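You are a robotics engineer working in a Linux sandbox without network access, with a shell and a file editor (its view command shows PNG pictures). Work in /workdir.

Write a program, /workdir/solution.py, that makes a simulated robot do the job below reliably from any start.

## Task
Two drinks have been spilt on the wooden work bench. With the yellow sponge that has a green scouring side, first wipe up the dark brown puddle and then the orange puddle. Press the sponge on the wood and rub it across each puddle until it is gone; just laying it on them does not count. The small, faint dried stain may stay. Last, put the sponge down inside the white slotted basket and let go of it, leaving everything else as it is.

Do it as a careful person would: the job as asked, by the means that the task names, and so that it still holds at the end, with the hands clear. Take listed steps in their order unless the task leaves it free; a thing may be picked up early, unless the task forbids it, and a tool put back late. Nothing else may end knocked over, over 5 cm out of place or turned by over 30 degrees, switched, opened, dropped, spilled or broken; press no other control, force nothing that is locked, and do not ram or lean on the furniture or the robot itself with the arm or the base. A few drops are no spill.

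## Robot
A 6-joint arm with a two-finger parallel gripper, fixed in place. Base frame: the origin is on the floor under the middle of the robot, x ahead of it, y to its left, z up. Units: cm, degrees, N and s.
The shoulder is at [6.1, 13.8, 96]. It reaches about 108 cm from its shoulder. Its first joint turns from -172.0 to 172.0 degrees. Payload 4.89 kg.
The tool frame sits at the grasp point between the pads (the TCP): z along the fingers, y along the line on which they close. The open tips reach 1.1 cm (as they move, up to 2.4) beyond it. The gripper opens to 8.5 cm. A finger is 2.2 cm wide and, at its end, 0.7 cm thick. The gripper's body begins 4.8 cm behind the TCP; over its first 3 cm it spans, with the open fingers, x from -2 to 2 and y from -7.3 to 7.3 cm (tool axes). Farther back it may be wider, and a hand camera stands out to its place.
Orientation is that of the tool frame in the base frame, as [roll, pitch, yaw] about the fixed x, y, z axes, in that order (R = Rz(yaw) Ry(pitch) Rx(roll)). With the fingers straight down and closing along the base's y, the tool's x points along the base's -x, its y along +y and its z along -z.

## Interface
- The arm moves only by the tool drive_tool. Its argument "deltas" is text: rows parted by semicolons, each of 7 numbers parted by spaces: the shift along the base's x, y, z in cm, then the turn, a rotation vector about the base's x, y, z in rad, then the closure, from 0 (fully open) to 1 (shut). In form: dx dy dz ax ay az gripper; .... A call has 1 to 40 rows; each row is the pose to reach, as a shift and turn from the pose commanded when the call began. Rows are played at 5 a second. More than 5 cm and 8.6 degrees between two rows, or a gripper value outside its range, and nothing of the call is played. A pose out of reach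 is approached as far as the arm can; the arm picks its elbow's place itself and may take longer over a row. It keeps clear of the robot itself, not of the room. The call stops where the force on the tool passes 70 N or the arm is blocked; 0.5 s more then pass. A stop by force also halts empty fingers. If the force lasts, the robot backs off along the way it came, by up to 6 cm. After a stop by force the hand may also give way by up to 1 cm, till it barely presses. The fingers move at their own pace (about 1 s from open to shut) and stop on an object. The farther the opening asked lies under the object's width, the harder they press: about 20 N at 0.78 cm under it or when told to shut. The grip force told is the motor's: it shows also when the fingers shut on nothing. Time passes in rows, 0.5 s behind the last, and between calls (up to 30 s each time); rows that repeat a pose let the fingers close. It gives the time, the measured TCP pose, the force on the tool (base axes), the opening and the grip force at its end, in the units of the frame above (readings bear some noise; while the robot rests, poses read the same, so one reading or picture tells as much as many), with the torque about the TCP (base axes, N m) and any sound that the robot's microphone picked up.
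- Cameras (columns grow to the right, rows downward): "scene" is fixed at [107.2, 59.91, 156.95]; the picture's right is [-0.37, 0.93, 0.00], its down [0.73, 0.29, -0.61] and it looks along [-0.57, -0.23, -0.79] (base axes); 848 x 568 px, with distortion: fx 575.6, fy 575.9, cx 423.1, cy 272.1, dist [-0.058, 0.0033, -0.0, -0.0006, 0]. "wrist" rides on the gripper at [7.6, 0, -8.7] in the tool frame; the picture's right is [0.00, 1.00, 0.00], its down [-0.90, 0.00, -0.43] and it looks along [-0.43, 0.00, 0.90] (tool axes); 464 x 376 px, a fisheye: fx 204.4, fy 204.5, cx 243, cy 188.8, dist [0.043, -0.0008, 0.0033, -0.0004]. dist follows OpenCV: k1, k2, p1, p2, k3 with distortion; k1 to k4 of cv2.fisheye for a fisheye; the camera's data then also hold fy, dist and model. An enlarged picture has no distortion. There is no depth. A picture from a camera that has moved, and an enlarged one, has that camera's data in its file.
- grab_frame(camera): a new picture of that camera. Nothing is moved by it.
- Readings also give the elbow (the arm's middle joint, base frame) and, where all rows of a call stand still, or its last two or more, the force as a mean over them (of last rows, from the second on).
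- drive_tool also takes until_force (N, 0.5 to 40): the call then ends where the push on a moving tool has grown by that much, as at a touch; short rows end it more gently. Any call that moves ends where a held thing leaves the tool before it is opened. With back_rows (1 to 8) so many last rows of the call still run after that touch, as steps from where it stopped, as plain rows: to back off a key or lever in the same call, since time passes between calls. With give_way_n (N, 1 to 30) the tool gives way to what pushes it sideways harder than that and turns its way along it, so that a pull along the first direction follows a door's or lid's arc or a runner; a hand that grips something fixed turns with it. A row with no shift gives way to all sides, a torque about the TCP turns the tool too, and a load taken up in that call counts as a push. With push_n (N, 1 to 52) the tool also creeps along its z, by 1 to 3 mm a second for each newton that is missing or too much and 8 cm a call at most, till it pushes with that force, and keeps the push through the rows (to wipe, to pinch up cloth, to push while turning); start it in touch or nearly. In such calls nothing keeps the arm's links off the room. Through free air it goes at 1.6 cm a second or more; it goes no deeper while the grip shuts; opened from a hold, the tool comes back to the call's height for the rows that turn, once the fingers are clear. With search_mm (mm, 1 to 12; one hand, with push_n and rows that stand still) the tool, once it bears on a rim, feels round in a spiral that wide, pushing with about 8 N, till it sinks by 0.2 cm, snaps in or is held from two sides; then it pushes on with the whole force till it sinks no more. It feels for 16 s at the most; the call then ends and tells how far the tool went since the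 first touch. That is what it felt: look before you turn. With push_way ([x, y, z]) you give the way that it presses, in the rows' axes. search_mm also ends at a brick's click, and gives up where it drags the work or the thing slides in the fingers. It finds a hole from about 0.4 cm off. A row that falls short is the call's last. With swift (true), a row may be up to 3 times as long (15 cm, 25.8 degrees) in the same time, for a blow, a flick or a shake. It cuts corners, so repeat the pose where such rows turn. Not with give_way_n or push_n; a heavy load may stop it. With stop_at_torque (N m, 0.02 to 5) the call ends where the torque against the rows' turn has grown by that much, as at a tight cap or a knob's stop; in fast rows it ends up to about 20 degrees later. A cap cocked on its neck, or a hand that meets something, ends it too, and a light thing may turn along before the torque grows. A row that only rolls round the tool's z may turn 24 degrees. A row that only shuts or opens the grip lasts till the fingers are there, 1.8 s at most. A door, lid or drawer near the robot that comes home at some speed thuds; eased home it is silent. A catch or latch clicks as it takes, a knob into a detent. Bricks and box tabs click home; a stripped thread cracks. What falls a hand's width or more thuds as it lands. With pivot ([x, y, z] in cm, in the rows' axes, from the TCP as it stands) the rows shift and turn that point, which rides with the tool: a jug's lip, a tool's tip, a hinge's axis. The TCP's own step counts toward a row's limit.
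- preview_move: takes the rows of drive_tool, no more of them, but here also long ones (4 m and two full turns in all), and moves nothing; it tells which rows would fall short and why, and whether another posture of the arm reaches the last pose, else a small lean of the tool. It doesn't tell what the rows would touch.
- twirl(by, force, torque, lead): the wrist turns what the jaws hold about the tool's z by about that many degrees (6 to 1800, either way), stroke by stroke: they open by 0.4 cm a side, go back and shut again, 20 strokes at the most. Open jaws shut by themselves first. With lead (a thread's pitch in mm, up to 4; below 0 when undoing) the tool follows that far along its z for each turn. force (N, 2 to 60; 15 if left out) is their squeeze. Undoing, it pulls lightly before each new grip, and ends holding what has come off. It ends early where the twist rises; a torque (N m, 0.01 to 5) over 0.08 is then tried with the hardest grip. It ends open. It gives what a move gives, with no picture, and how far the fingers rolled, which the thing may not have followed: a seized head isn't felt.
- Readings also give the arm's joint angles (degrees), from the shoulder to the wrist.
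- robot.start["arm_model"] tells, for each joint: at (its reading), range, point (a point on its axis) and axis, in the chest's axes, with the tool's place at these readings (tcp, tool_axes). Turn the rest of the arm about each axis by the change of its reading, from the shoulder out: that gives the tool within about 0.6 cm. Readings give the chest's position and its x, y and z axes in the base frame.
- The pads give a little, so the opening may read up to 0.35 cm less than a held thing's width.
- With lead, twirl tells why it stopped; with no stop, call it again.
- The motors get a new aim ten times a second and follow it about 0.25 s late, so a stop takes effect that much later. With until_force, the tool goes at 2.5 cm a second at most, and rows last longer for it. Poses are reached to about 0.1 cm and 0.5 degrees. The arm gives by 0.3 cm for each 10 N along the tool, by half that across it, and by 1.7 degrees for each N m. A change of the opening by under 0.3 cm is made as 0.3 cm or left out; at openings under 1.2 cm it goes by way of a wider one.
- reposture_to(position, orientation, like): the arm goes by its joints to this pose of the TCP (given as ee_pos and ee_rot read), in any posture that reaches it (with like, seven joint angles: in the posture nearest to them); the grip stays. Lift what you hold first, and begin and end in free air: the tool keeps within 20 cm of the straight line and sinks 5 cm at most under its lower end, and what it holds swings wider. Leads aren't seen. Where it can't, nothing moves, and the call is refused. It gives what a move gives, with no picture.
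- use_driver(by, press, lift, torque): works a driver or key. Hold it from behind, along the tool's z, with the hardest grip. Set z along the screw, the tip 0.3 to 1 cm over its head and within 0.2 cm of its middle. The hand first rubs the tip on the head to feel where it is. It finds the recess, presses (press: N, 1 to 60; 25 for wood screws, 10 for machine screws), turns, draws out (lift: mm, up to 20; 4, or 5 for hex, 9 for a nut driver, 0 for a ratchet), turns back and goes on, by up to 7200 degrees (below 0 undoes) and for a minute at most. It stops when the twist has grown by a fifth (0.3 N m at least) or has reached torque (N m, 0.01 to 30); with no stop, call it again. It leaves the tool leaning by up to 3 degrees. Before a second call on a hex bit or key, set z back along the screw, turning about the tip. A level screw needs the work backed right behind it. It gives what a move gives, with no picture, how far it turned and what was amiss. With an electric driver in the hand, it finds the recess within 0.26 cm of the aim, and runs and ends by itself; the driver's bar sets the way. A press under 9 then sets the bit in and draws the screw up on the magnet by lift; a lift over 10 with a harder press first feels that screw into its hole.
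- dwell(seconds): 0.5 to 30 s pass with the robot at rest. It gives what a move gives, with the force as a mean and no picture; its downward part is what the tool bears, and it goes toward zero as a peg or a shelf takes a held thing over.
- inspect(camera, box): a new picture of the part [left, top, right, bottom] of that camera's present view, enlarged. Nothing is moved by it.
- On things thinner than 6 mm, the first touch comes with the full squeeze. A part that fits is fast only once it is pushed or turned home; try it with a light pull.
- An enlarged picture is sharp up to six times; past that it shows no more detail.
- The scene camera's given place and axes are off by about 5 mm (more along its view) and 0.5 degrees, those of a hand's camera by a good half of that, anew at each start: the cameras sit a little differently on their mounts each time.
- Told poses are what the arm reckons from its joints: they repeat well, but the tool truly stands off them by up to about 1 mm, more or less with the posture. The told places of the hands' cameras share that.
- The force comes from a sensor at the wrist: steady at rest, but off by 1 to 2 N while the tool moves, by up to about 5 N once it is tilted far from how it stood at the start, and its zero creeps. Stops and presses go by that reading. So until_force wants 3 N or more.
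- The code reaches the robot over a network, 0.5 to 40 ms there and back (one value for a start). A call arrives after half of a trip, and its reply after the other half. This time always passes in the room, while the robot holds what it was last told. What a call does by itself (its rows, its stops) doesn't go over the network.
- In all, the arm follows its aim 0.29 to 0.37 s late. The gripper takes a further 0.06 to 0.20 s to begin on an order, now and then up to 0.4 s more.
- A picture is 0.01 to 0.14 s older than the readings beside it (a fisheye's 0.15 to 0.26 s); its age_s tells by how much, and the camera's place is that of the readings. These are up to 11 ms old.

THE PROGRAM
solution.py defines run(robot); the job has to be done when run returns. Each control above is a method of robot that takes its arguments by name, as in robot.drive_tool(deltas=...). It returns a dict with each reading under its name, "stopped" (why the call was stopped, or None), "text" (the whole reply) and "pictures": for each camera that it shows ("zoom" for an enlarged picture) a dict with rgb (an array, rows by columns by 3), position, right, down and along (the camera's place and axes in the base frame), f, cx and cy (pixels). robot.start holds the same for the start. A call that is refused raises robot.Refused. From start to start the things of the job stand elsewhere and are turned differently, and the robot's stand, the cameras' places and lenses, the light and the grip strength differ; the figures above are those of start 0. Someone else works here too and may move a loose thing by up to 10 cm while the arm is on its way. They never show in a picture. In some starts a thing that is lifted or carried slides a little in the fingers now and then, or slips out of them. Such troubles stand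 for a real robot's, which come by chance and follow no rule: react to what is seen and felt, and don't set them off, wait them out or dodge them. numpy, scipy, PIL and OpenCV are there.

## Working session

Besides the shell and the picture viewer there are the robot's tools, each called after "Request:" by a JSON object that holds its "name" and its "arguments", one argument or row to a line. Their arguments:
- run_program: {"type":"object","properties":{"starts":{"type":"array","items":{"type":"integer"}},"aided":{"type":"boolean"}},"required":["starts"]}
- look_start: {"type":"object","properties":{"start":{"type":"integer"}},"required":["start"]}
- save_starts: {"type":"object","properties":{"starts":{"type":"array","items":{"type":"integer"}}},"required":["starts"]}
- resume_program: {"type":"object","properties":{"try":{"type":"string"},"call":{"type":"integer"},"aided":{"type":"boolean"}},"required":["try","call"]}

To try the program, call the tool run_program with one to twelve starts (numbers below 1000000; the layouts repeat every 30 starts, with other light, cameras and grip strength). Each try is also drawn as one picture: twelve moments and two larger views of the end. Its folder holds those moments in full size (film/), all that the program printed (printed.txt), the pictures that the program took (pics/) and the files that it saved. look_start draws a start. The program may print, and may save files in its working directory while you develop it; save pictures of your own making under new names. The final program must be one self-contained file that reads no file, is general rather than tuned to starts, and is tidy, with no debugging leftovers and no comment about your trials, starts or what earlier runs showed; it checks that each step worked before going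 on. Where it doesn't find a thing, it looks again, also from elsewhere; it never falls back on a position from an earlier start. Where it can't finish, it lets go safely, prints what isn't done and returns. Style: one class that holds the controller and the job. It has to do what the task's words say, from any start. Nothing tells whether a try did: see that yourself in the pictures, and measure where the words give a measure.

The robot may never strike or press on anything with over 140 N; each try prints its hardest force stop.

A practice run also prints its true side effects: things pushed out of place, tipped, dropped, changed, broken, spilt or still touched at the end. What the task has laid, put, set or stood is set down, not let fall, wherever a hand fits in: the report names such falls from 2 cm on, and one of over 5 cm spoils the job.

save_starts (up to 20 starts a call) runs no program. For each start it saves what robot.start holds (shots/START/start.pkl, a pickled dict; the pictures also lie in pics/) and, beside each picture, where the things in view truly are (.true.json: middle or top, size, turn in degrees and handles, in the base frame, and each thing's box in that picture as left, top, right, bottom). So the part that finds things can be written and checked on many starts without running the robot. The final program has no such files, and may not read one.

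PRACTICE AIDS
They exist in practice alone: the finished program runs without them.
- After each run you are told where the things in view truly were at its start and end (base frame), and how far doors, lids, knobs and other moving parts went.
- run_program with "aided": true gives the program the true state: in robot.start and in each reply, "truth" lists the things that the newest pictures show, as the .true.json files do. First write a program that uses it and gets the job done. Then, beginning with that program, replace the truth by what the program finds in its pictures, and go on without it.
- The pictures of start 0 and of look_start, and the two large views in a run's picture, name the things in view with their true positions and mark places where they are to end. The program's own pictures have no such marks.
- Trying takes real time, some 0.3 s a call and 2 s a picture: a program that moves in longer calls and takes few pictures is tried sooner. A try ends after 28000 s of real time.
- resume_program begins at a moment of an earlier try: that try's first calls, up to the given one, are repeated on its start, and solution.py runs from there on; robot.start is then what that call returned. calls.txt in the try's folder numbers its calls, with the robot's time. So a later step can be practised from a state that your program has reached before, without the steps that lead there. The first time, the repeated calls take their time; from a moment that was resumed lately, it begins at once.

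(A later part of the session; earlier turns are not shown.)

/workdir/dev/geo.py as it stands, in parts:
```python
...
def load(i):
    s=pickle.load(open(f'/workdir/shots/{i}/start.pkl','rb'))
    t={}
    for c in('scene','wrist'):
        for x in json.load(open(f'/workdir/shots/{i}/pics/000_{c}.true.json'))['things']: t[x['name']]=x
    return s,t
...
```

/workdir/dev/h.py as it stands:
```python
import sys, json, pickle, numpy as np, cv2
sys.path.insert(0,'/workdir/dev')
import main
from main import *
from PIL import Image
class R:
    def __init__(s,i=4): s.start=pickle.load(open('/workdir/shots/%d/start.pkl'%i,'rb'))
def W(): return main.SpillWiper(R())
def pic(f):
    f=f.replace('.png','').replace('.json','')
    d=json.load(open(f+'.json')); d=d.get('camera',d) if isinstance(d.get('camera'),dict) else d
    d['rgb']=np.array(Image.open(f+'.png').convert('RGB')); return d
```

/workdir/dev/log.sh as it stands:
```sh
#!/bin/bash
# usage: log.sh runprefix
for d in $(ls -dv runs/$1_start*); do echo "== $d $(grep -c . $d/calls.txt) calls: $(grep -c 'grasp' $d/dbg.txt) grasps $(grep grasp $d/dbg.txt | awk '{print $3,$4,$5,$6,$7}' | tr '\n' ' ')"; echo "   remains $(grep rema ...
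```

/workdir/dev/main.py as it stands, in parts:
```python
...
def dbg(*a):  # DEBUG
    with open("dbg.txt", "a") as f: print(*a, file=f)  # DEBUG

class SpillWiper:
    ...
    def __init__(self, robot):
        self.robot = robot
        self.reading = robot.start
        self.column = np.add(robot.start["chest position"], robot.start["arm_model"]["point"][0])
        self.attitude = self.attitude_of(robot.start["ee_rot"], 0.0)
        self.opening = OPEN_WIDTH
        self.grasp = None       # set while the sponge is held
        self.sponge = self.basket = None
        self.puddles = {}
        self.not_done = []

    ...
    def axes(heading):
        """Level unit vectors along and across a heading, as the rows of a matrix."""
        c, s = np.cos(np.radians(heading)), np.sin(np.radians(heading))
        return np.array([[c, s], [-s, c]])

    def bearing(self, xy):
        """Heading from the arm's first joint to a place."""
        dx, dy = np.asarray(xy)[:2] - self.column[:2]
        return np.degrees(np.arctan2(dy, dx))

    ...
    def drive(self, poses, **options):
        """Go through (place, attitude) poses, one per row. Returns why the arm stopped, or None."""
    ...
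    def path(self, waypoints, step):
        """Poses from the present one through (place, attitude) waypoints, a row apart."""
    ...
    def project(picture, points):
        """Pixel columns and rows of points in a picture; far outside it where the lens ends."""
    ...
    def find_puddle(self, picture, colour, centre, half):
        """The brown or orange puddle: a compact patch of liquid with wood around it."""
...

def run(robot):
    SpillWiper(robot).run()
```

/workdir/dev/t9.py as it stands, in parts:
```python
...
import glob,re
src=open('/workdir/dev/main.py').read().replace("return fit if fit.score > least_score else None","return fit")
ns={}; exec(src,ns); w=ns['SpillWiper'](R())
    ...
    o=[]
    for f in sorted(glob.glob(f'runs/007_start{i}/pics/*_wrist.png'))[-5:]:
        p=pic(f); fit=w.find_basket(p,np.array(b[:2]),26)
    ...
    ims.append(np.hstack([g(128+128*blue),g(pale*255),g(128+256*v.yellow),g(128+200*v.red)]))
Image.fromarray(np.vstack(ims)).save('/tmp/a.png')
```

Request:
{"name": "run_program", "arguments": {
  "starts": [1,5,11,12,13,14,15,16,17,18,19]
}}

```text
start 1: the program ran to its end; ended at 110 s after 69 calls; force stops 0; side effects: none; picture: runs/008_start1/film.png
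truly, at the start (base frame, cm): sponge middle [68.0, 72.3, 77.6]
truly, at the end (base frame, cm): sponge middle [43.5, 74.0, 78.0]; white basket top [43.1, 74.4, 76.3], turned -36.0 degrees; slotted basket middle [43.1, 74.4, 80.5], turned -39.0 degrees; handkerchief middle [57.2, 97.1, 77.9], its own corners [[39.6, 95.3, 77.9], [59.1, 79.8, 78.0], [74.3, 99.4, 77.9], [55.5, 114.5, 78.1]], 100% lying open; table ironing board middle [49.3, 103.5, 76.9], turned -39.0 degrees; iron heat dial middle [43.5, 117.9, 90.9], turned to 0.0 degrees (shut 0.0, open 270.0); iron middle [43.3, 118.1, 92.1], turned -48.0 degrees
truly, parts that move: right bench drawer slides from 0 (shut) to 320 (open) mm: 0 at the start, 0 to 0 on the way, 0 at the end; left bench drawer slides from 0 (shut) to 320 (open) mm: 0 at the start, 0 to 0 on the way, 0 at the end; iron heat dial turns from 0 (shut) to 270 (open) degrees: 0 at the start, 0 to 0 on the way, 0 at the end; disc player play key slides from 0 (shut) to 2 (open) mm: -0 at the start, -0 to -0 on the way, -0 at the end; disc player skip key slides from 0 (shut) to 2 (open) mm: -0 at the start, -0 to -0 on the way, -0 at the end; disc player open catch slides from 0 (shut) to 6 (open) mm: -0 at the start, -0 to -0 on the way, -0 at the end; disc player lid turns from 0 (shut) to 100 (open) degrees: 0.1 at the start, 0.1 to 0.1 on the way, 0.1 at the end
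Both puddles are wiped up and the sponge lies in the basket.

start 5: the program ran to its end; ended at 105 s after 69 calls; force stops 0; side effects: none; picture: runs/008_start5/film.png
truly, at the start (base frame, cm): sponge middle [70.2, 73.9, 77.6]; white basket top [45.5, 74.5, 76.3], turned -39.0 degrees
truly, at the end (base frame, cm): sponge middle [45.8, 73.8, 78.0]; white basket top [45.5, 74.5, 76.3], turned -39.0 degrees; slotted basket middle [45.5, 74.5, 80.5], turned -42.0 degrees; handkerchief middle [60.5, 96.6, 77.9], its own corners [[42.9, 95.5, 77.9], [61.7, 79.2, 78.0], [77.7, 98.1, 77.9], [59.6, 114.0, 78.1]], 100% lying open; table ironing board middle [52.9, 103.3, 76.9], turned -42.0 degrees; left bench drawer middle [46.7, 82.7, 64.5], slid to 0.0 (shut 0.0, open 32.0); iron heat dial middle [47.7, 117.9, 90.9], turned to 0.0 degrees (shut 0.0, open 270.0)
truly, parts that move: left bench drawer slides from 0 (shut) to 320 (open) mm: 0 at the start, 0 to 0 on the way, 0 at the end; right bench drawer slides from 0 (shut) to 320 (open) mm: 0 at the start, 0 to 0 on the way, 0 at the end; disc player play key slides from 0 (shut) to 2 (open) mm: -0 at the start, -0 to -0 on the way, -0 at the end; disc player skip key slides from 0 (shut) to 2 (open) mm: -0 at the start, -0 to -0 on the way, -0 at the end; disc player open catch slides from 0 (shut) to 6 (open) mm: -0 at the start, -0 to -0 on the way, -0 at the end; disc player lid turns from 0 (shut) to 100 (open) degrees: 0.1 at the start, 0.1 to 0.1 on the way, 0.1 at the end; iron heat dial turns from 0 (shut) to 270 (open) degrees: 0 at the start, 0 to 0 on the way, 0 at the end
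Both puddles are wiped up and the sponge lies in the basket.

start 11: the program ran to its end; ended at 85 s after 52 calls; force stops 0; side effects: none; picture: runs/008_start11/film.png
truly, at the start (base frame, cm): sponge middle [71.8, 69.2, 77.6]; white basket top [47.9, 71.9, 76.3], turned -40.0 degrees; slotted basket middle [47.9, 71.9, 80.5], turned -43.0 degrees
truly, at the end (base frame, cm): sponge middle [48.0, 71.9, 78.0]; white basket top [47.9, 71.9, 76.3], turned -40.0 degrees; slotted basket middle [47.9, 71.9, 80.5], turned -43.0 degrees; handkerchief middle [63.3, 93.7, 77.9], its own corners [[45.7, 93.0, 77.9], [64.2, 76.3, 78.0], [80.6, 94.9, 77.9], [62.7, 111.2, 78.1]], 100% lying open; table ironing board middle [55.9, 100.6, 76.9], turned -43.0 degrees; left bench drawer middle [49.2, 80.0, 64.5], slid to 0.0 (shut 0.0, open 32.0); iron heat dial middle [50.9, 115.3, 90.9], turned to 0.0 degrees (shut 0.0, open 270.0); iron middle [50.7, 115.5, 92.1], turned -51.0 degrees
truly, parts that move: left bench drawer slides from 0 (shut) to 320 (open) mm: 0 at the start, 0 to 0 on the way, 0 at the end; iron heat dial turns from 0 (shut) to 270 (open) degrees: 0 at the start, 0 to 0 on the way, 0 at the end; right bench drawer slides from 0 (shut) to 320 (open) mm: 0 at the start, 0 to 0 on the way, 0 at the end; disc player play key slides from 0 (shut) to 2 (open) mm: -0 at the start, -0 to -0 on the way, -0 at the end; disc player skip key slides from 0 (shut) to 2 (open) mm: -0 at the start, -0 to -0 on the way, -0 at the end; disc player open catch slides from 0 (shut) to 6 (open) mm: -0 at the start, -0 to -0 on the way, -0 at the end; disc player lid turns from 0 (shut) to 100 (open) degrees: 0.1 at the start, 0.1 to 0.1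 on the way, 0.1 at the end
Both puddles are wiped up and the sponge lies in the basket.

start 12: the program ran to its end; ended at 86 s after 52 calls; force stops 0; side effects: none; picture: runs/008_start12/film.png
truly, at the start (base frame, cm): sponge middle [72.8, 38.1, 77.6]; white basket top [51.2, 64.7, 76.3], turned -42.0 degrees
truly, at the end (base frame, cm): sponge middle [51.4, 64.8, 78.0]; white basket top [51.2, 64.7, 76.3], turned -42.0 degrees; slotted basket middle [51.2, 64.7, 80.5], turned -45.0 degrees; handkerchief middle [67.7, 85.7, 77.9], its own corners [[50.0, 85.8, 77.9], [67.7, 68.3, 78.0], [85.0, 86.1, 77.9], [67.9, 103.2, 78.1]], 100% lying open; table ironing board middle [60.6, 92.9, 76.9], turned -45.0 degrees; left bench drawer middle [53.0, 72.7, 64.5], slid to 0.0 (shut 0.0, open 32.0); iron middle [56.1, 108.1, 92.1], turned -54.0 degrees
truly, parts that move: right bench drawer slides from 0 (shut) to 320 (open) mm: 0 at the start, 0 to 0 on the way, 0 at the end; left bench drawer slides from 0 (shut) to 320 (open) mm: 0 at the start, 0 to 0 on the way, 0 at the end; disc player play key slides from 0 (shut) to 2 (open) mm: -0 at the start, -0 to -0 on the way, -0 at the end; disc player skip key slides from 0 (shut) to 2 (open) mm: -0 at the start, -0 to -0 on the way, -0 at the end; disc player open catch slides from 0 (shut) to 6 (open) mm: -0 at the start, -0 to -0 on the way, -0 at the end; disc player lid turns from 0 (shut) to 100 (open) degrees: 0.1 at the start, 0.1 to 0.1 on the way, 0.1 at the end
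Both puddles are wiped up and the sponge lies in the basket.

start 13: the program ran to its end; ended at 82 s after 52 calls; force stops 0; side effects: none; picture: runs/008_start13/film.png
truly, at the start (base frame, cm): sponge middle [83.1, 50.9, 77.6]; white basket top [56.4, 60.6, 76.3], turned -48.0 degrees; slotted basket middle [56.4, 60.6, 80.5], turned -51.0 degrees
truly, at the end (base frame, cm): sponge middle [56.8, 60.5, 78.0]; white basket top [56.4, 60.6, 76.3], turned -48.0 degrees; slotted basket middle [56.4, 60.6, 80.5], turned -51.0 degrees; handkerchief middle [74.7, 80.0, 77.9], its own corners [[57.2, 81.7, 77.9], [73.1, 62.7, 78.0], [92.0, 78.7, 77.9], [76.6, 97.4, 78.1]], 100% lying open; table ironing board middle [68.3, 87.8, 76.9], turned -51.0 degrees; left bench drawer middle [58.9, 68.4, 64.5], slid to 0.0 (shut 0.0, open 32.0); iron heat dial middle [65.5, 103.1, 90.9], turned to 0.0 degrees (shut 0.0, open 270.0); iron middle [65.3, 103.3, 92.1], turned -59.0 degrees
truly, parts that move: left bench drawer slides from 0 (shut) to 320 (open) mm: 0 at the start, 0 to 0 on the way, 0 at the end; right bench drawer slides from 0 (shut) to 320 (open) mm: 0 at the start, 0 to 0 on the way, 0 at the end; iron heat dial turns from 0 (shut) to 270 (open) degrees: 0 at the start, 0 to 0 on the way, 0 at the end; disc player play key slides from 0 (shut) to 2 (open) mm: -0 at the start, -0 to -0 on the way, -0 at the end; disc player skip key slides from 0 (shut) to 2 (open) mm: -0 at the start, -0 to -0 on the way, -0 at the end; disc player open catch slides from 0 (shut) to 6 (open) mm: -0 at the start, -0 to -0 on the way, -0 at the end; disc player lid turns from 0 (shut) to 100 (open) degrees: 0.1 at the start, 0.1 to 0.1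 on the way, 0.1 at the end
Both puddles are wiped up and the sponge lies in the basket.

start 14: the program ran to its end; ended at 86 s after 52 calls; force stops 0; side effects: none; picture: runs/008_start14/film.png
truly, at the start (base frame, cm): sponge middle [73.1, 47.4, 77.6]
truly, at the end (base frame, cm): sponge middle [47.6, 74.0, 78.0]; white basket top [47.3, 73.8, 76.3], turned -41.0 degrees; slotted basket middle [47.3, 73.8, 80.5], turned -44.0 degrees; handkerchief middle [63.2, 95.2, 77.9], its own corners [[45.6, 94.9, 77.9], [63.7, 77.8, 78.0], [80.5, 96.0, 77.9], [63.0, 112.7, 78.1]], 100% lying open; table ironing board middle [55.9, 102.2, 76.9], turned -44.0 degrees; left bench drawer middle [48.8, 81.9, 64.5], slid to 0.0 (shut 0.0, open 32.0); iron heat dial middle [51.4, 117.0, 90.9], turned to 0.0 degrees (shut 0.0, open 270.0); iron middle [51.1, 117.3, 92.1], turned -52.0 degrees
truly, parts that move: right bench drawer slides from 0 (shut) to 320 (open) mm: 0 at the start, 0 to 0 on the way, 0 at the end; left bench drawer slides from 0 (shut) to 320 (open) mm: 0 at the start, 0 to 0 on the way, 0 at the end; iron heat dial turns from 0 (shut) to 270 (open) degrees: 0 at the start, 0 to 0 on the way, 0 at the end; disc player play key slides from 0 (shut) to 2 (open) mm: -0 at the start, -0 to -0 on the way, -0 at the end; disc player skip key slides from 0 (shut) to 2 (open) mm: -0 at the start, -0 to -0 on the way, -0 at the end; disc player open catch slides from 0 (shut) to 6 (open) mm: -0 at the start, -0 to -0 on the way, -0 at the end; disc player lid turns from 0 (shut) to 100 (open) degrees: 0.1 at the start, 0.1 to 0.1 on the way, 0.1 at the end
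Both puddles are wiped up and the sponge lies in the basket.

start 15: the program ran to its end; ended at 82 s after 52 calls; force stops 0; side effects: none; picture: runs/008_start15/film.png
truly, at the start (base frame, cm): sponge middle [73.2, 38.1, 77.6]; white basket top [47.1, 65.3, 76.3], turned -47.0 degrees
truly, at the end (base frame, cm): sponge middle [47.6, 65.1, 78.0]; white basket top [47.1, 65.3, 76.3], turned -47.0 degrees; slotted basket middle [47.1, 65.3, 80.5], turned -50.0 degrees; handkerchief middle [65.2, 84.9, 77.9], its own corners [[47.7, 86.4, 77.9], [63.8, 67.5, 78.0], [82.5, 83.8, 77.9], [66.9, 102.3, 78.1]], 100% lying open; table ironing board middle [58.8, 92.6, 76.9], turned -50.0 degrees; left bench drawer middle [49.5, 73.2, 64.5], slid to 0.0 (shut 0.0, open 32.0); iron heat dial middle [55.8, 107.9, 90.9], turned to 0.0 degrees (shut 0.0, open 270.0); iron middle [55.6, 108.1, 92.1], turned -58.0 degrees
truly, parts that move: right bench drawer slides from 0 (shut) to 320 (open) mm: 0 at the start, 0 to 0 on the way, 0 at the end; disc player play key slides from 0 (shut) to 2 (open) mm: -0 at the start, -0 to -0 on the way, -0 at the end; left bench drawer slides from 0 (shut) to 320 (open) mm: 0 at the start, 0 to 0 on the way, 0 at the end; disc player skip key slides from 0 (shut) to 2 (open) mm: -0 at the start, -0 to -0 on the way, -0 at the end; disc player open catch slides from 0 (shut) to 6 (open) mm: -0 at the start, -0 to -0 on the way, -0 at the end; disc player lid turns from 0 (shut) to 100 (open) degrees: 0.1 at the start, 0.1 to 0.1 on the way, 0.1 at the end; iron heat dial turns from 0 (shut) to 270 (open) degrees: 0 at the start, 0 to 0 on the way, 0 at the end
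Both puddles are wiped up and the sponge lies in the basket.

start 16: the program ran to its end; ended at 82 s after 52 calls; force stops 0; side effects: none; picture: runs/008_start16/film.png
truly, at the start (base frame, cm): sponge middle [71.0, 60.7, 77.6]; slotted basket middle [45.5, 68.2, 80.5], turned -44.0 degrees
truly, at the end (base frame, cm): sponge middle [45.8, 67.9, 78.0]; white basket top [45.5, 68.2, 76.3], turned -41.0 degrees; slotted basket middle [45.5, 68.2, 80.5], turned -44.0 degrees; handkerchief middle [61.6, 89.6, 77.9], its own corners [[44.0, 89.3, 77.9], [61.9, 72.1, 78.0], [78.9, 90.2, 77.9], [61.5, 107.0, 78.1]], 100% lying open; table ironing board middle [54.4, 96.6, 76.9], turned -44.0 degrees; iron heat dial middle [49.9, 111.4, 90.9], turned to 0.0 degrees (shut 0.0, open 270.0); iron middle [49.6, 111.7, 92.1], turned -53.0 degrees
truly, parts that move: disc player play key slides from 0 (shut) to 2 (open) mm: -0 at the start, -0 to -0 on the way, -0 at the end; disc player skip key slides from 0 (shut) to 2 (open) mm: -0 at the start, -0 to -0 on the way, -0 at the end; disc player open catch slides from 0 (shut) to 6 (open) mm: -0 at the start, -0 to -0 on the way, -0 at the end; disc player lid turns from 0 (shut) to 100 (open) degrees: 0.1 at the start, 0.1 to 0.1 on the way, 0.1 at the end; iron heat dial turns from 0 (shut) to 270 (open) degrees: 0 at the start, 0 to 0 on the way, 0 at the end
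Both puddles are wiped up and the sponge lies in the basket.

start 17: the program ran to its end; ended at 81 s after 52 calls; force stops 0; side effects: none; picture: runs/008_start17/film.png
truly, at the start (base frame, cm): sponge middle [62.9, 49.4, 77.6]; white basket top [37.5, 72.9, 76.3], turned -38.0 degrees
truly, at the end (base frame, cm): sponge middle [37.5, 72.5, 78.0]; white basket top [37.5, 72.9, 76.3], turned -38.0 degrees; slotted basket middle [37.5, 72.9, 80.5], turned -41.0 degrees; handkerchief middle [52.4, 95.1, 77.9], its own corners [[34.8, 93.9, 77.9], [53.7, 77.7, 78.0], [69.6, 96.7, 77.9], [51.3, 112.5, 78.1]], 100% lying open; table ironing board middle [44.8, 101.7, 76.9], turned -41.0 degrees; iron heat dial middle [39.5, 116.3, 90.9], turned to 0.0 degrees (shut 0.0, open 270.0); iron middle [39.2, 116.5, 92.1], turned -50.0 degrees
truly, parts that move: disc player play key slides from 0 (shut) to 2 (open) mm: -0 at the start, -0 to -0 on the way, -0 at the end; disc player skip key slides from 0 (shut) to 2 (open) mm: -0 at the start, -0 to -0 on the way, -0 at the end; disc player open catch slides from 0 (shut) to 6 (open) mm: -0 at the start, -0 to -0 on the way, -0 at the end; disc player lid turns from 0 (shut) to 100 (open) degrees: 0.1 at the start, 0.1 to 0.1 on the way, 0.1 at the end; iron heat dial turns from 0 (shut) to 270 (open) degrees: 0 at the start, 0 to 0 on the way, 0 at the end
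Both puddles are wiped up and the sponge lies in the basket.

start 18: the program ran to its end; ended at 87 s after 52 calls; force stops 0; side effects: none; picture: runs/008_start18/film.png
truly, at the start (base frame, cm): sponge middle [79.3, 51.2, 77.6]; white basket top [55.7, 62.2, 76.3], turned -47.0 degrees
truly, at the end (base frame, cm): sponge middle [55.9, 62.2, 78.0]; white basket top [55.7, 62.2, 76.3], turned -47.0 degrees; slotted basket middle [55.7, 62.2, 80.5], turned -50.0 degrees; handkerchief middle [73.9, 81.9, 77.9], its own corners [[56.3, 83.4, 77.9], [72.5, 64.5, 78.0], [91.2, 80.8, 77.9], [75.6, 99.2, 78.1]], 100% lying open; table ironing board middle [67.4, 89.6, 76.9], turned -50.0 degrees; left bench drawer middle [58.2, 70.1, 64.5], slid to 0.0 (shut 0.0, open 32.0); iron heat dial middle [64.5, 104.8, 90.9], turned to 0.0 degrees (shut 0.0, open 270.0); iron middle [64.2, 105.1, 92.1], turned -58.0 degrees
truly, parts that move: left bench drawer slides from 0 (shut) to 320 (open) mm: 0 at the start, 0 to 0 on the way, 0 at the end; right bench drawer slides from 0 (shut) to 320 (open) mm: 0 at the start, 0 to 0 on the way, 0 at the end; disc player play key slides from 0 (shut) to 2 (open) mm: -0 at the start, -0 to -0 on the way, -0 at the end; disc player skip key slides from 0 (shut) to 2 (open) mm: -0 at the start, -0 to -0 on the way, -0 at the end; disc player open catch slides from 0 (shut) to 6 (open) mm: -0 at the start, -0 to -0 on the way, -0 at the end; disc player lid turns from 0 (shut) to 100 (open) degrees: 0.1 at the start, 0.1 to 0.1 on the way, 0.1 at the end; iron heat dial turns from 0 (shut) to 270 (open) degrees: 0 at the start, 0 to 0 on the way, 0 at the end
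Both puddles are wiped up and the sponge lies in the basket.

start 19: the program ran to its end; ended at 108 s after 68 calls; force stops 0; side effects: none; picture: runs/008_start19/film.png
truly, at the start (base frame, cm): sponge middle [84.9, 56.2, 77.6]; white basket top [56.6, 66.6, 76.3], turned -44.0 degrees; slotted basket middle [56.6, 66.6, 80.5], turned -47.0 degrees
truly, at the end (base frame, cm): sponge middle [57.0, 66.3, 78.0]; white basket top [56.6, 66.6, 76.3], turned -44.0 degrees; slotted basket middle [56.6, 66.6, 80.5], turned -47.0 degrees; handkerchief middle [73.8, 87.1, 77.9], its own corners [[56.2, 87.7, 77.9], [73.2, 69.7, 78.0], [91.1, 86.9, 77.9], [74.6, 104.5, 78.1]], 100% lying open; table ironing board middle [66.9, 94.5, 76.9], turned -47.0 degrees; iron middle [63.0, 109.8, 92.1], turned -56.0 degrees
truly, parts that move: right bench drawer slides from 0 (shut) to 320 (open) mm: 0 at the start, 0 to 0 on the way, 0 at the end; left bench drawer slides from 0 (shut) to 320 (open) mm: 0 at the start, 0 to 0 on the way, 0 at the end; disc player play key slides from 0 (shut) to 2 (open) mm: -0 at the start, -0 to -0 on the way, -0 at the end; disc player skip key slides from 0 (shut) to 2 (open) mm: -0 at the start, -0 to -0 on the way, -0 at the end; disc player open catch slides from 0 (shut) to 6 (open) mm: -0 at the start, -0 to -0 on the way, -0 at the end; disc player lid turns from 0 (shut) to 100 (open) degrees: 0.1 at the start, 0.1 to 0.1 on the way, 0.1 at the end
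Both puddles are wiped up and the sponge lies in the basket.
```

```bash
cd /workdir; dev/log.sh 008; cat > dev/after.py <<'EOF'
# top views of each puddle's place before and after wiping, from the program's own pictures
from h import *
import glob,re
w=W()
rows=[]
for d in sorted(glob.glob('/workdir/runs/%s_start*'%sys.argv[1]),key=lambda x:int(x.split('start')[-1])):
    fs=sorted(glob.glob(d+'/pics/*_wrist.png')); P=[pic(f) for f in fs]
    tiles=[]
    for col in('brown','orange'):
        pud=None
        for p in P[1:4]:
            pud=pud or w.find_puddle(p,col,np.array(p['position'][:2]),48)
        if pud is None: tiles+=[np.zeros((160,160,3),'u1')]*2; continue
        good=[p for p in P if abs(p['position'][2]-100)<1.0 and np.linalg.norm(np.array(p['position'][:2])-pud.centre)<7.5]
        good=good or P[1:2]
        for p in (good[0],good[-1]):
            st=np.arange(160)*.125-10
            ax=w.axes(w.bearing(pud.centre))
            a,b=np.meshgrid(st,st); xy=pud.centre+b[...,None]*ax[0]+a[...,None]*ax[1]
            u,v=w.project(p,np.dstack([xy,np.full(a.shape,76.)]))
            tiles.append(cv2.remap(p['rgb'],u,v,cv2.INTER_CUBIC))
    t=np.hstack(tiles).copy(); cv2.putText(t,d.split('start')[-1],(3,16),0,.55,(0,0,255),2); rows.append(t)
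if len(rows)%2: rows.append(rows[0]*0)
Image.fromarray(np.vstack([np.hstack([rows[i],np.zeros((160,12,3),'u1'),rows[i+1]]) for i in range(0,len(rows),2)])).save('/tmp/a.png')
EOF
python3 dev/after.py 008
```

```text
== runs/008_start1 69 calls: 2 grasps 22. 0.] False [0.6 0.12] 15. 0.] True [0.38 0.05] 
   remains 111.4 0.0 97.0 0.0  | plans 4 0.000 2.9;5 0.000 4.0; | touch T1.71 T1.71 T1.73 T1.87 
   seat -4.30/-0.10 -4.56/-0.02 -4.98/-0.08 -5.04/-0.01 -5.10/-0.04 -4.98/-0.04 -5.03/-0.04 -4.98/-0.08  | zmin 79.06
== runs/008_start5 69 calls: 2 grasps 22. 0.] False [0.61 0.03] 15. 0.] True [0.41 0.14] 
   remains 118.4 0.0 86.6 0.0  | plans 5 0.001 1.5;4 0.000 4.0; | touch T1.72 T1.66 T1.71 T1.82 
   seat -4.30/-0.20 -4.46/-0.21 -4.96/-0.18 -4.96/-0.16 -5.02/-0.16 -4.92/-0.15 -4.92/-0.17 -4.95/-0.18  | zmin 79.08
== runs/008_start11 52 calls: 1 grasps 15. 0.] True [ 0.27 
   remains 93.2 0.0 82.4 0.0  | plans 4 0.000 3.4;4 0.000 4.0; | touch T1.67 T1.69 T1.85 
   seat -4.49/-0.13 -4.88/-0.17 -4.89/-0.11 -4.96/-0.12 -4.93/0.02 -4.88/-0.11 -4.91/-0.10  | zmin 79.1
== runs/008_start12 52 calls: 1 grasps 15. 0.] True [0.12 0.01] 
   remains 104.3 0.0 81.5 0.0  | plans 4 0.000 3.6;4 0.000 4.0; | touch T1.74 T1.69 T1.87 
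   seat -4.52/0.03 -4.92/0.08 -5.03/0.05 -5.00/0.05 -4.97/0.11 -4.97/0.08 -4.95/0.04  | zmin 79.21
== runs/008_start13 52 calls: 1 grasps 15. 0.] True [ 0.22 
   remains 92.5 0.0 83.1 0.0  | plans 4 0.000 3.4;4 0.000 4.0; | touch T1.66 T1.77 T1.83 
   seat -4.52/-0.29 -4.95/-0.25 -4.93/-0.25 -4.83/-0.15 -4.78/-0.25 -4.85/-0.23 -4.95/-0.25  | zmin 79.09
== runs/008_start14 52 calls: 1 grasps 15. 0.] True [0.07 0. 
   remains 103.4 0.0 85.6 0.0  | plans 4 0.000 3.5;4 0.000 4.0; | touch T1.71 T1.78 T2.0 
   seat -4.61/0.19 -5.04/0.16 -5.09/0.23 -5.09/0.15 -5.02/0.21 -5.10/0.21 -5.09/0.17  | zmin 79.15
== runs/008_start15 52 calls: 1 grasps 15. 0.] True [0.1 0.03] 
   remains 103.9 0.0 86.4 0.0  | plans 4 0.000 3.7;4 0.000 4.0; | touch T1.61 T1.63 T1.79 
   seat -4.43/-0.17 -4.87/-0.14 -4.93/-0.10 -4.92/-0.17 -4.84/-0.12 -4.87/-0.13 -4.92/-0.17  | zmin 79.01
== runs/008_start16 52 calls: 1 grasps 15. 0.] True [0.3 0.12] 
   remains 93.3 0.0 78.0 0.0  | plans 4 0.000 3.5;4 0.000 4.0; | touch T1.65 T1.7 T1.88 
   seat -4.34/-0.18 -4.79/-0.17 -4.89/-0.15 -4.82/-0.21 -4.83/-0.14 -4.79/-0.13 -4.89/-0.16  | zmin 78.99
== runs/008_start17 52 calls: 1 grasps 15. 0.] True [0.35 0.08] 
   remains 108.8 0.0 87.9 0.0  | plans 4 0.000 3.1;4 0.000 4.0; | touch T1.68 T1.82 T1.89 
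   seat -4.52/0.07 -5.02/0.01 -5.02/0.14 -5.04/0.03 -5.06/0.08 -5.07/0.09 -5.04/0.03  | zmin 79.1
== runs/008_start18 52 calls: 1 grasps 15. 0.] True [0.12 0.04] 
   remains 104.2 0.0 84.2 0.0  | plans 4 0.000 3.2;4 0.000 4.0; | touch T1.68 T1.87 T1.98 
   seat -4.58/-0.04 -4.99/-0.02 -5.02/0.01 -5.05/0.01 -5.10/0.06 -5.07/0.03 -5.03/0.00  | zmin 79.15
== runs/008_start19 68 calls: 2 grasps 22. 0.] False [0.47 0.1 15. 0.] True [0.31 0.11] 
   remains 110.5 0.0 85.6 0.0  | plans 4 0.000 3.2;4 0.000 4.0; | touch T1.8 T1.74 T1.64 T1.79 
   seat -4.39/-0.08 -4.57/-0.06 -5.01/-0.06 -5.08/-0.04 -5.04/-0.07 -5.03/-0.02 -5.06/-0.06 -5.03/-0.09  | zmin 79.14
```

View /tmp/a.png

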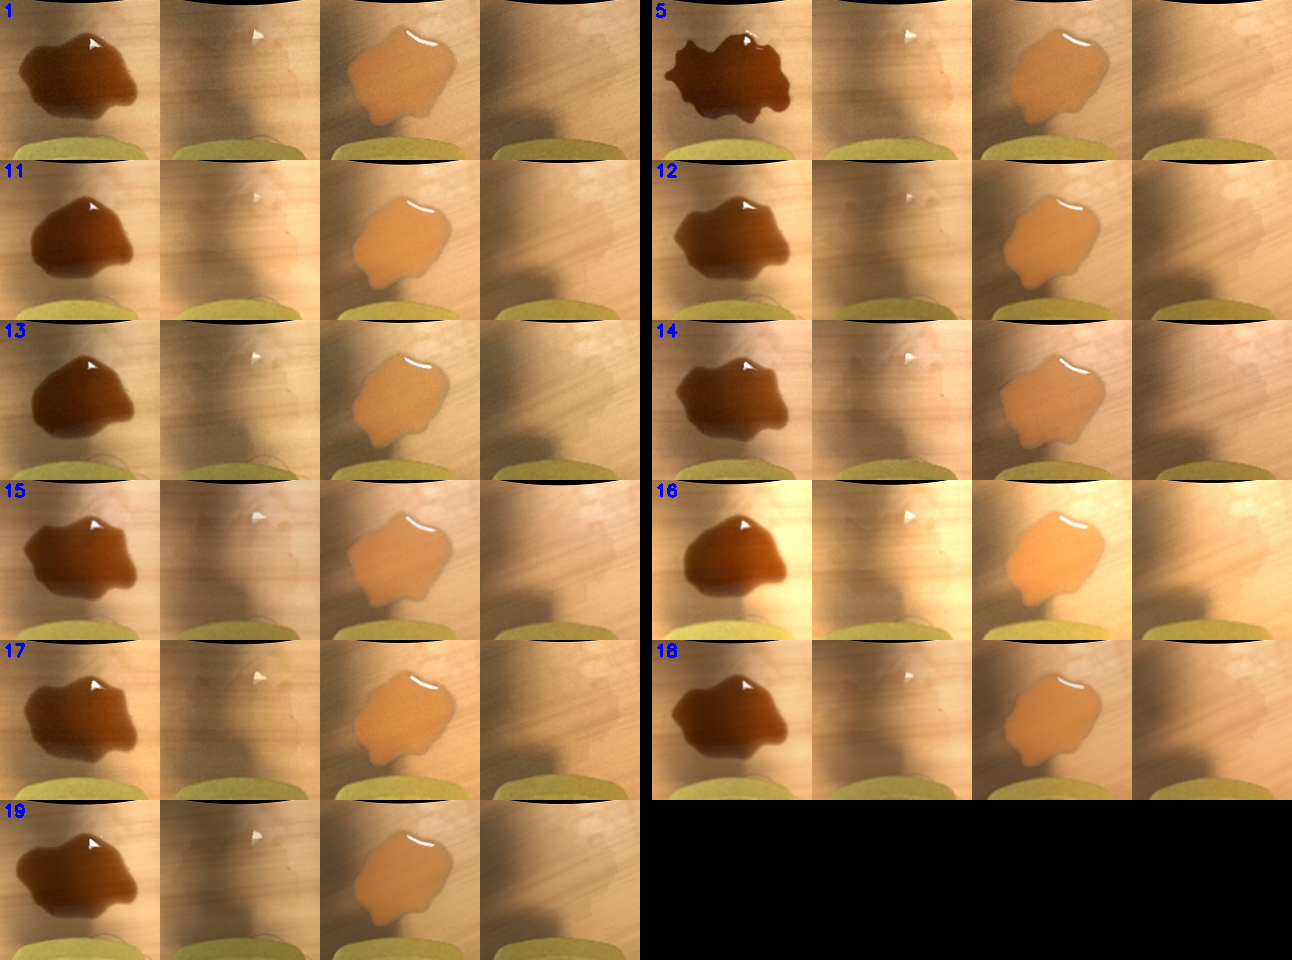

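```bash
cd /workdir && cat > dev/t11.py <<'EOF'
from h import *
import glob
w=W(); rows=[]
for d in ['runs/008_start1','runs/008_start15']:
    P=[pic(f) for f in sorted(glob.glob(d+'/pics/*_wrist.png'))]
    pud=w.find_puddle(P[1],'brown',np.array(P[1]['position'][:2]),48)
    good=[p for p in P if abs(p['position'][2]-100)<1.0 and np.linalg.norm(np.array(p['position'][:2])-pud.centre)<7.5]
    st=np.arange(380)*.07-13; ax=w.axes(w.bearing(pud.centre))
    a,b=np.meshgrid(st,st); xy=pud.centre+b[...,None]*ax[0]+a[...,None]*ax[1]
    T=[]
    for p in (good[0],good[-1],P[-1]):
        u,v=w.project(p,np.dstack([xy,np.full(a.shape,76.)])); T.append(cv2.remap(p['rgb'],u,v,cv2.INTER_CUBIC))
    r=np.log(cv2.GaussianBlur(T[1].astype('f4'),(0,0),2)+4)-np.log(cv2.GaussianBlur(T[0].astype('f4'),(0,0),2)+4)
    r-=np.median(r[:,:30].reshape(-1,3)[3000:],axis=0)
    rows.append(np.hstack(T+[np.clip(128+r*700,0,255).astype('u1')]))
Image.fromarray(np.vstack(rows)).save('/tmp/a.png')
EOF
python3 dev/t11.py
```

```text
(no output)
```

View /tmp/a.png

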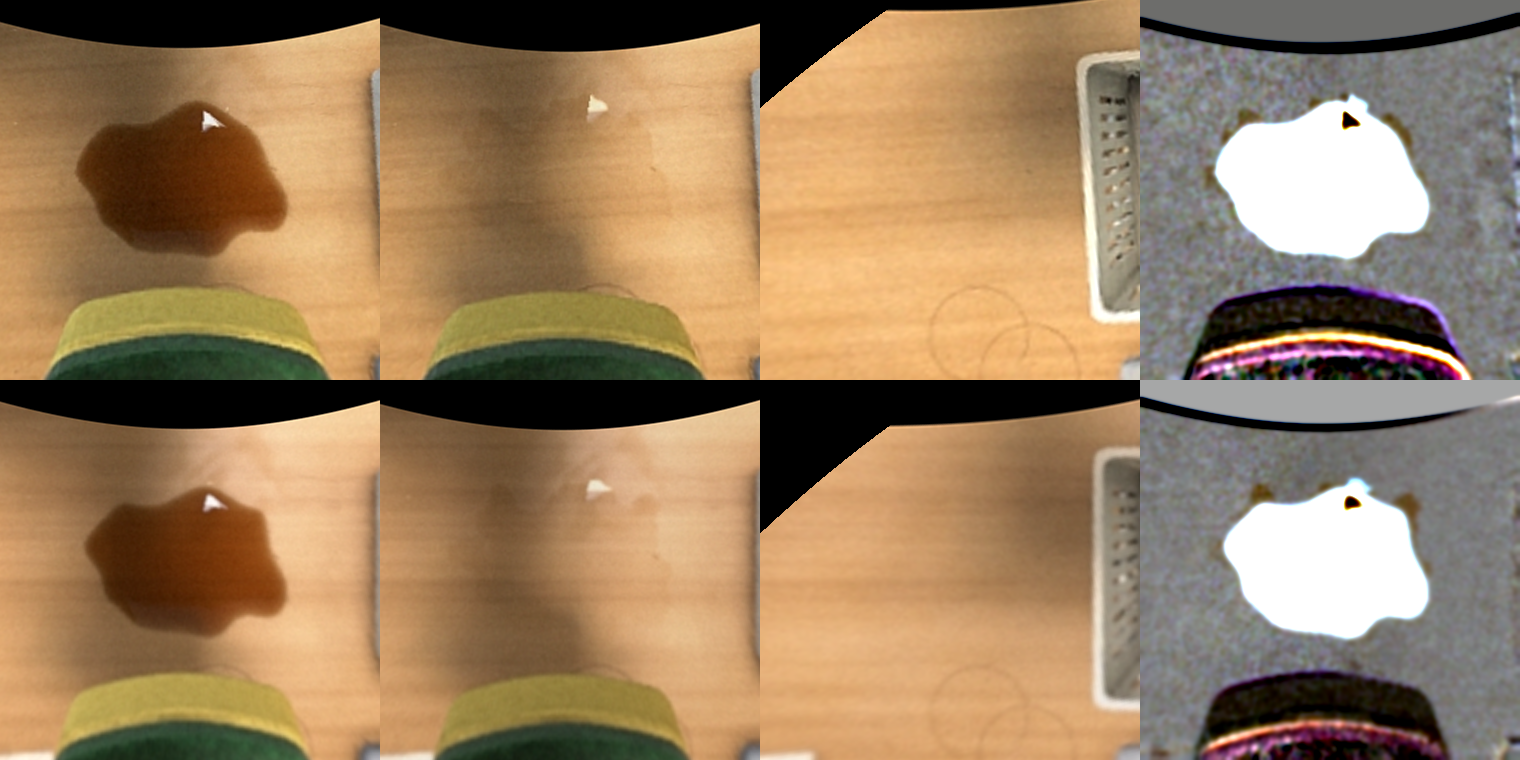

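```bash
cd /workdir && cat > dev/mkfault.py <<'EOF'
import pickle,sys
plan=eval(sys.argv[1])
key={round(pickle.load(open('/workdir/shots/%d/start.pkl'%i,'rb'))['ee_pos'][0],1):f for i,f in plan.items()}
assert len(key)==len(plan)
s=open('/workdir/dev/main.py').read()
s=s[:s.index('def run(robot):')]+'''
KEY=%r
class Faulty(SpillWiper):
    fired=False
    def fumble(self,width=8.5,move="0 0 0 0 0 0"):
        self.fired=True
        dbg("   FAULT",self.kind,self.tcp)
        self.robot.drive_tool(deltas="%%s %%.3f"%%(move,1-width/8.5))
        self.robot.drive_tool(deltas="0 0 0 0 0 0 %%.3f"%%(1-3.7/8.5))
    def locate_basket(self):
        super().locate_basket()
        if self.kind=="high" and not self.fired: self.fumble()
    def hover_over_basket(self):
        super().hover_over_basket()
        if self.kind=="basket" and not self.fired: self.fumble()
    def remains_of(self,p):
        r=super().remains_of(p)
        if not self.fired:
            if self.kind=="brown": self.fumble()
            if self.kind=="orange" and p is self.puddles["orange"]: self.fumble()
            if self.kind=="slide": self.fumble(5.7)
            if self.kind=="tumble":
                self.drive(self.path([(self.tcp+[3,3,0],self.attitude+[0,0,50])],4))
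                self.fumble()
                self.drive(self.path([(self.tcp,self.attitude-[0,0,50])],4)) 
        return r
    def plan_grasp(self,sp):
        if self.kind=="moved" and not self.fired:
            self.fired=True; sp.centre=sp.centre+[-7,7]; sp.yaw+=40
        return super().plan_grasp(sp)
    def stow(self):
        if self.kind=="moved": self.basket.centre=self.basket.centre+[7,-7]
        super().stow()
def run(robot):
    w=Faulty(robot); w.kind=KEY[min(KEY,key=lambda k:abs(k-robot.start["ee_pos"][0]))]; print(w.kind); w.run()
'''%key
open('/workdir/solution.py','w').write(s)
EOF
python3 dev/mkfault.py "{4:'high',6:'basket',16:'brown',17:'orange',12:'slide',14:'tumble',18:'moved'}"; tail -5 solution.py
```

```text
    def stow(self):
        if self.kind=="moved": self.basket.centre=self.basket.centre+[7,-7]
        super().stow()
def run(robot):
    w=Faulty(robot); w.kind=KEY[min(KEY,key=lambda k:abs(k-robot.start["ee_pos"][0]))]; print(w.kind); w.run()
```

Request:
{"name": "run_program", "arguments": {
  "starts": [4,6,16,17,12,14,18],
  "aided": true
}}

```text
start 4: the program ran to its end; ended at 147 s after 110 calls; force stops 0; side effects: sponge tipped; sponge was dropped, not set down; sponge was laid on the spill, not wiped over it; sponge was let fall 22 cm into its place; picture: runs/009_start4/film.png
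truly, at the start (base frame, cm): sponge middle [68.0, 61.4, 77.6]; white basket top [43.0, 69.0, 76.3], turned -42.0 degrees
truly, at the end (base frame, cm): sponge middle [41.1, 70.4, 78.0]; white basket top [43.0, 68.9, 76.3], turned -42.0 degrees; new paperback middle [95.9, 43.1, 78.2], turned -52.0 degrees; cassette middle [107.2, 30.1, 76.4], turned -55.0 degrees; paperback book middle [95.8, 42.8, 76.8], turned -39.0 degrees; cassette middle [116.1, 20.6, 76.4], turned -37.0 degrees; right bench drawer middle [88.1, 34.2, 64.5], slid to 0.0 (shut 0.0, open 32.0); disc player open catch middle [117.4, 41.9, 80.7], slid to -0.0 (shut 0.0, open 0.6)
truly, parts that move: iron heat dial turns from 0 (shut) to 270 (open) degrees: 0 at the start, 0 to 0 on the way, 0 at the end; disc player play key slides from 0 (shut) to 2 (open) mm: -0 at the start, -0 to -0 on the way, -0 at the end; right bench drawer slides from 0 (shut) to 320 (open) mm: 0 at the start, 0 to 0 on the way, 0 at the end; disc player open catch slides from 0 (shut) to 6 (open) mm: -0 at the start, -0 to -0 on the way, -0 at the end
high
Trying again: the sponge is not between the fingers.
Trying again: the sponge was not found.
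Trying again: the sponge was not found.
Trying again: the sponge was not found.
Trying again: the sponge was not found.
Trying again: the sponge was not found.
Giving up: the sponge was not found.
Not done: wipe up the brown puddle; wipe up the orange puddle; put the sponge in the basket.

start 6: the program ran to its end; ended at 265 s after 242 calls; force stops 0; side effects: sponge was dropped, not set down; sponge was let fall 10 cm into its place; picture: runs/009_start6/film.png
truly, at the start (base frame, cm): sponge middle [76.0, 42.3, 77.6]; white basket top [44.3, 67.5, 76.3], turned -43.0 degrees
truly, at the end (base frame, cm): sponge middle [43.3, 65.8, 78.0]; white basket top [44.1, 67.3, 76.3], turned -43.0 degrees; slotted basket middle [44.1, 67.3, 80.5], turned -46.0 degrees; handkerchief middle [61.1, 88.3, 77.9], its own corners [[43.5, 88.7, 77.9], [60.8, 70.8, 78.0], [78.4, 88.3, 77.9], [61.6, 105.7, 78.1]], 100% lying open; table ironing board middle [54.1, 95.6, 76.9], turned -46.0 degrees; iron heat dial middle [50.2, 110.6, 90.9], turned to 0.0 degrees (shut 0.0, open 270.0)
truly, parts that move: disc player play key slides from 0 (shut) to 2 (open) mm: -0 at the start, -0 to -0 on the way, -0 at the end; disc player open catch slides from 0 (shut) to 6 (open) mm: -0 at the start, -0 to -0 on the way, -0 at the end; disc player skip key slides from 0 (shut) to 2 (open) mm: -0 at the start, -0 to -0 on the way, -0 at the end; disc player lid turns from 0 (shut) to 100 (open) degrees: 0.1 at the start, 0.1 to 0.1 on the way, 0.1 at the end; iron heat dial turns from 0 (shut) to 270 (open) degrees: 0 at the start, 0 to 0 on the way, 0 at the end
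basket
Trying again: the sponge has slid in the fingers.
Trying again: the sponge is not between the fingers.
Trying again: the fingers could not be set around the sponge.
Trying again: the fingers could not be set around the sponge.
Trying again: the fingers could not be set around the sponge.
Trying again: the fingers could not be set around the sponge.
Giving up: the fingers could not be set around the sponge.
Not done: put the sponge in the basket.

start 16: the program ran to its end; ended at 106 s after 72 calls; force stops 0; side effects: none; picture: runs/009_start16/film.png
truly, at the start (base frame, cm): sponge middle [71.0, 60.7, 77.6]; slotted basket middle [45.5, 68.2, 80.5], turned -44.0 degrees
truly, at the end (base frame, cm): sponge middle [45.8, 68.0, 78.0]; white basket top [45.5, 68.2, 76.3], turned -41.0 degrees; slotted basket middle [45.5, 68.2, 80.5], turned -44.0 degrees; handkerchief middle [61.6, 89.6, 77.9], its own corners [[44.0, 89.3, 77.9], [61.9, 72.1, 78.0], [78.9, 90.2, 77.9], [61.5, 107.0, 78.1]], 100% lying open; table ironing board middle [54.4, 96.6, 76.9], turned -44.0 degrees; iron heat dial middle [49.9, 111.4, 90.9], turned to 0.0 degrees (shut 0.0, open 270.0); iron middle [49.6, 111.7, 92.1], turned -53.0 degrees
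truly, parts that move: iron heat dial turns from 0 (shut) to 270 (open) degrees: 0 at the start, 0 to 0 on the way, 0 at the end; disc player play key slides from 0 (shut) to 2 (open) mm: -0 at the start, -0 to -0 on the way, -0 at the end; disc player skip key slides from 0 (shut) to 2 (open) mm: -0 at the start, -0 to -0 on the way, -0 at the end; disc player open catch slides from 0 (shut) to 6 (open) mm: -0 at the start, -0 to -0 on the way, -0 at the end; disc player lid turns from 0 (shut) to 100 (open) degrees: 0.1 at the start, 0.1 to 0.1 on the way, 0.1 at the end
brown
Trying again: the sponge is not between the fingers.
Both puddles are wiped up and the sponge lies in the basket.

start 17: the program ran to its end; ended at 101 s after 71 calls; force stops 0; side effects: none; picture: runs/009_start17/film.png
truly, at the start (base frame, cm): sponge middle [62.9, 49.4, 77.6]; white basket top [37.5, 72.9, 76.3], turned -38.0 degrees
truly, at the end (base frame, cm): sponge middle [37.4, 72.5, 78.0]; white basket top [37.5, 72.9, 76.3], turned -38.0 degrees; slotted basket middle [37.5, 72.9, 80.5], turned -41.0 degrees; handkerchief middle [52.4, 95.1, 77.9], its own corners [[34.8, 93.9, 77.9], [53.7, 77.7, 78.0], [69.6, 96.7, 77.9], [51.3, 112.5, 78.1]], 100% lying open; table ironing board middle [44.8, 101.7, 76.9], turned -41.0 degrees; iron heat dial middle [39.5, 116.3, 90.9], turned to 0.0 degrees (shut 0.0, open 270.0); iron middle [39.2, 116.5, 92.1], turned -50.0 degrees
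truly, parts that move: disc player play key slides from 0 (shut) to 2 (open) mm: -0 at the start, -0 to -0 on the way, -0 at the end; disc player skip key slides from 0 (shut) to 2 (open) mm: -0 at the start, -0 to -0 on the way, -0 at the end; disc player open catch slides from 0 (shut) to 6 (open) mm: -0 at the start, -0 to -0 on the way, -0 at the end; disc player lid turns from 0 (shut) to 100 (open) degrees: 0.1 at the start, 0.1 to 0.1 on the way, 0.1 at the end; iron heat dial turns from 0 (shut) to 270 (open) degrees: 0 at the start, 0 to 0 on the way, 0 at the end
orange
Trying again: the sponge is not between the fingers.
Both puddles are wiped up and the sponge lies in the basket.

start 12: the program ran to its end; ended at 91 s after 54 calls; force stops 0; side effects: none; picture: runs/009_start12/film.png
truly, at the start (base frame, cm): sponge middle [72.8, 38.1, 77.6]; white basket top [51.2, 64.7, 76.3], turned -42.0 degrees
truly, at the end (base frame, cm): sponge middle [51.4, 64.7, 78.0]; white basket top [51.2, 64.7, 76.3], turned -42.0 degrees; slotted basket middle [51.2, 64.7, 80.5], turned -45.0 degrees; handkerchief middle [67.7, 85.7, 77.9], its own corners [[50.0, 85.8, 77.9], [67.7, 68.3, 78.0], [85.0, 86.1, 77.9], [67.9, 103.2, 78.1]], 100% lying open; table ironing board middle [60.6, 92.9, 76.9], turned -45.0 degrees; left bench drawer middle [53.0, 72.7, 64.5], slid to 0.0 (shut 0.0, open 32.0); iron middle [56.1, 108.1, 92.1], turned -54.0 degrees
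truly, parts that move: right bench drawer slides from 0 (shut) to 320 (open) mm: 0 at the start, 0 to 0 on the way, 0 at the end; left bench drawer slides from 0 (shut) to 320 (open) mm: 0 at the start, 0 to 0 on the way, 0 at the end; disc player play key slides from 0 (shut) to 2 (open) mm: -0 at the start, -0 to -0 on the way, -0 at the end; disc player skip key slides from 0 (shut) to 2 (open) mm: -0 at the start, -0 to -0 on the way, -0 at the end; disc player open catch slides from 0 (shut) to 6 (open) mm: -0 at the start, -0 to -0 on the way, -0 at the end; disc player lid turns from 0 (shut) to 100 (open) degrees: 0.1 at the start, 0.1 to 0.1 on the way, 0.1 at the end
slide
Both puddles are wiped up and the sponge lies in the basket.

start 14: the program ran to its end; ended at 112 s after 72 calls; force stops 0; side effects: none; picture: runs/009_start14/film.png
truly, at the start (base frame, cm): sponge middle [73.1, 47.4, 77.6]
truly, at the end (base frame, cm): sponge middle [47.5, 74.2, 78.0]; white basket top [47.3, 73.8, 76.3], turned -41.0 degrees; slotted basket middle [47.3, 73.8, 80.5], turned -44.0 degrees; handkerchief middle [63.2, 95.2, 77.9], its own corners [[45.6, 94.9, 77.9], [63.7, 77.8, 78.0], [80.5, 96.0, 77.9], [63.0, 112.7, 78.1]], 100% lying open; table ironing board middle [55.9, 102.2, 76.9], turned -44.0 degrees; left bench drawer middle [48.8, 81.9, 64.5], slid to 0.0 (shut 0.0, open 32.0); iron heat dial middle [51.4, 117.0, 90.9], turned to 0.0 degrees (shut 0.0, open 270.0); iron middle [51.1, 117.3, 92.1], turned -52.0 degrees
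truly, parts that move: right bench drawer slides from 0 (shut) to 320 (open) mm: 0 at the start, 0 to 0 on the way, 0 at the end; left bench drawer slides from 0 (shut) to 320 (open) mm: 0 at the start, 0 to 0 on the way, 0 at the end; iron heat dial turns from 0 (shut) to 270 (open) degrees: 0 at the start, 0 to 0 on the way, 0 at the end; disc player play key slides from 0 (shut) to 2 (open) mm: -0 at the start, -0 to -0 on the way, -0 at the end; disc player skip key slides from 0 (shut) to 2 (open) mm: -0 at the start, -0 to -0 on the way, -0 at the end; disc player open catch slides from 0 (shut) to 6 (open) mm: -0 at the start, -0 to -0 on the way, -0 at the end; disc player lid turns from 0 (shut) to 100 (open) degrees: 0.1 at the start, 0.1 to 0.1 on the way, 0.1 at the end
tumble
Trying again: the sponge is not between the fingers.
Both puddles are wiped up and the sponge lies in the basket.

start 18: the program ran to its end; ended at 91 s after 56 calls; force stops 0; side effects: none; picture: runs/009_start18/film.png
truly, at the start (base frame, cm): sponge middle [79.3, 51.2, 77.6]; white basket top [55.7, 62.2, 76.3], turned -47.0 degrees
truly, at the end (base frame, cm): sponge middle [56.1, 62.4, 78.0]; white basket top [55.7, 62.2, 76.3], turned -47.0 degrees; slotted basket middle [55.7, 62.2, 80.5], turned -50.0 degrees; handkerchief middle [73.9, 81.9, 77.9], its own corners [[56.3, 83.4, 77.9], [72.5, 64.5, 78.0], [91.2, 80.8, 77.9], [75.6, 99.2, 78.1]], 100% lying open; table ironing board middle [67.4, 89.6, 76.9], turned -50.0 degrees; left bench drawer middle [58.2, 70.1, 64.5], slid to 0.0 (shut 0.0, open 32.0); iron heat dial middle [64.5, 104.8, 90.9], turned to 0.0 degrees (shut 0.0, open 270.0); iron middle [64.2, 105.1, 92.1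], turned -58.0 degrees
truly, parts that move: left bench drawer slides from 0 (shut) to 320 (open) mm: 0 at the start, 0 to 0 on the way, 0 at the end; right bench drawer slides from 0 (shut) to 320 (open) mm: 0 at the start, 0 to 0 on the way, 0 at the end; disc player play key slides from 0 (shut) to 2 (open) mm: -0 at the start, -0 to -0 on the way, -0 at the end; disc player skip key slides from 0 (shut) to 2 (open) mm: -0 at the start, -0 to -0 on the way, -0 at the end; disc player open catch slides from 0 (shut) to 6 (open) mm: -0 at the start, -0 to -0 on the way, -0 at the end; disc player lid turns from 0 (shut) to 100 (open) degrees: 0.1 at the start, 0.1 to 0.1 on the way, 0.1 at the end; iron heat dial turns from 0 (shut) to 270 (open) degrees: 0 at the start, 0 to 0 on the way, 0 at the end
moved
Both puddles are wiped up and the sponge lies in the basket.
```

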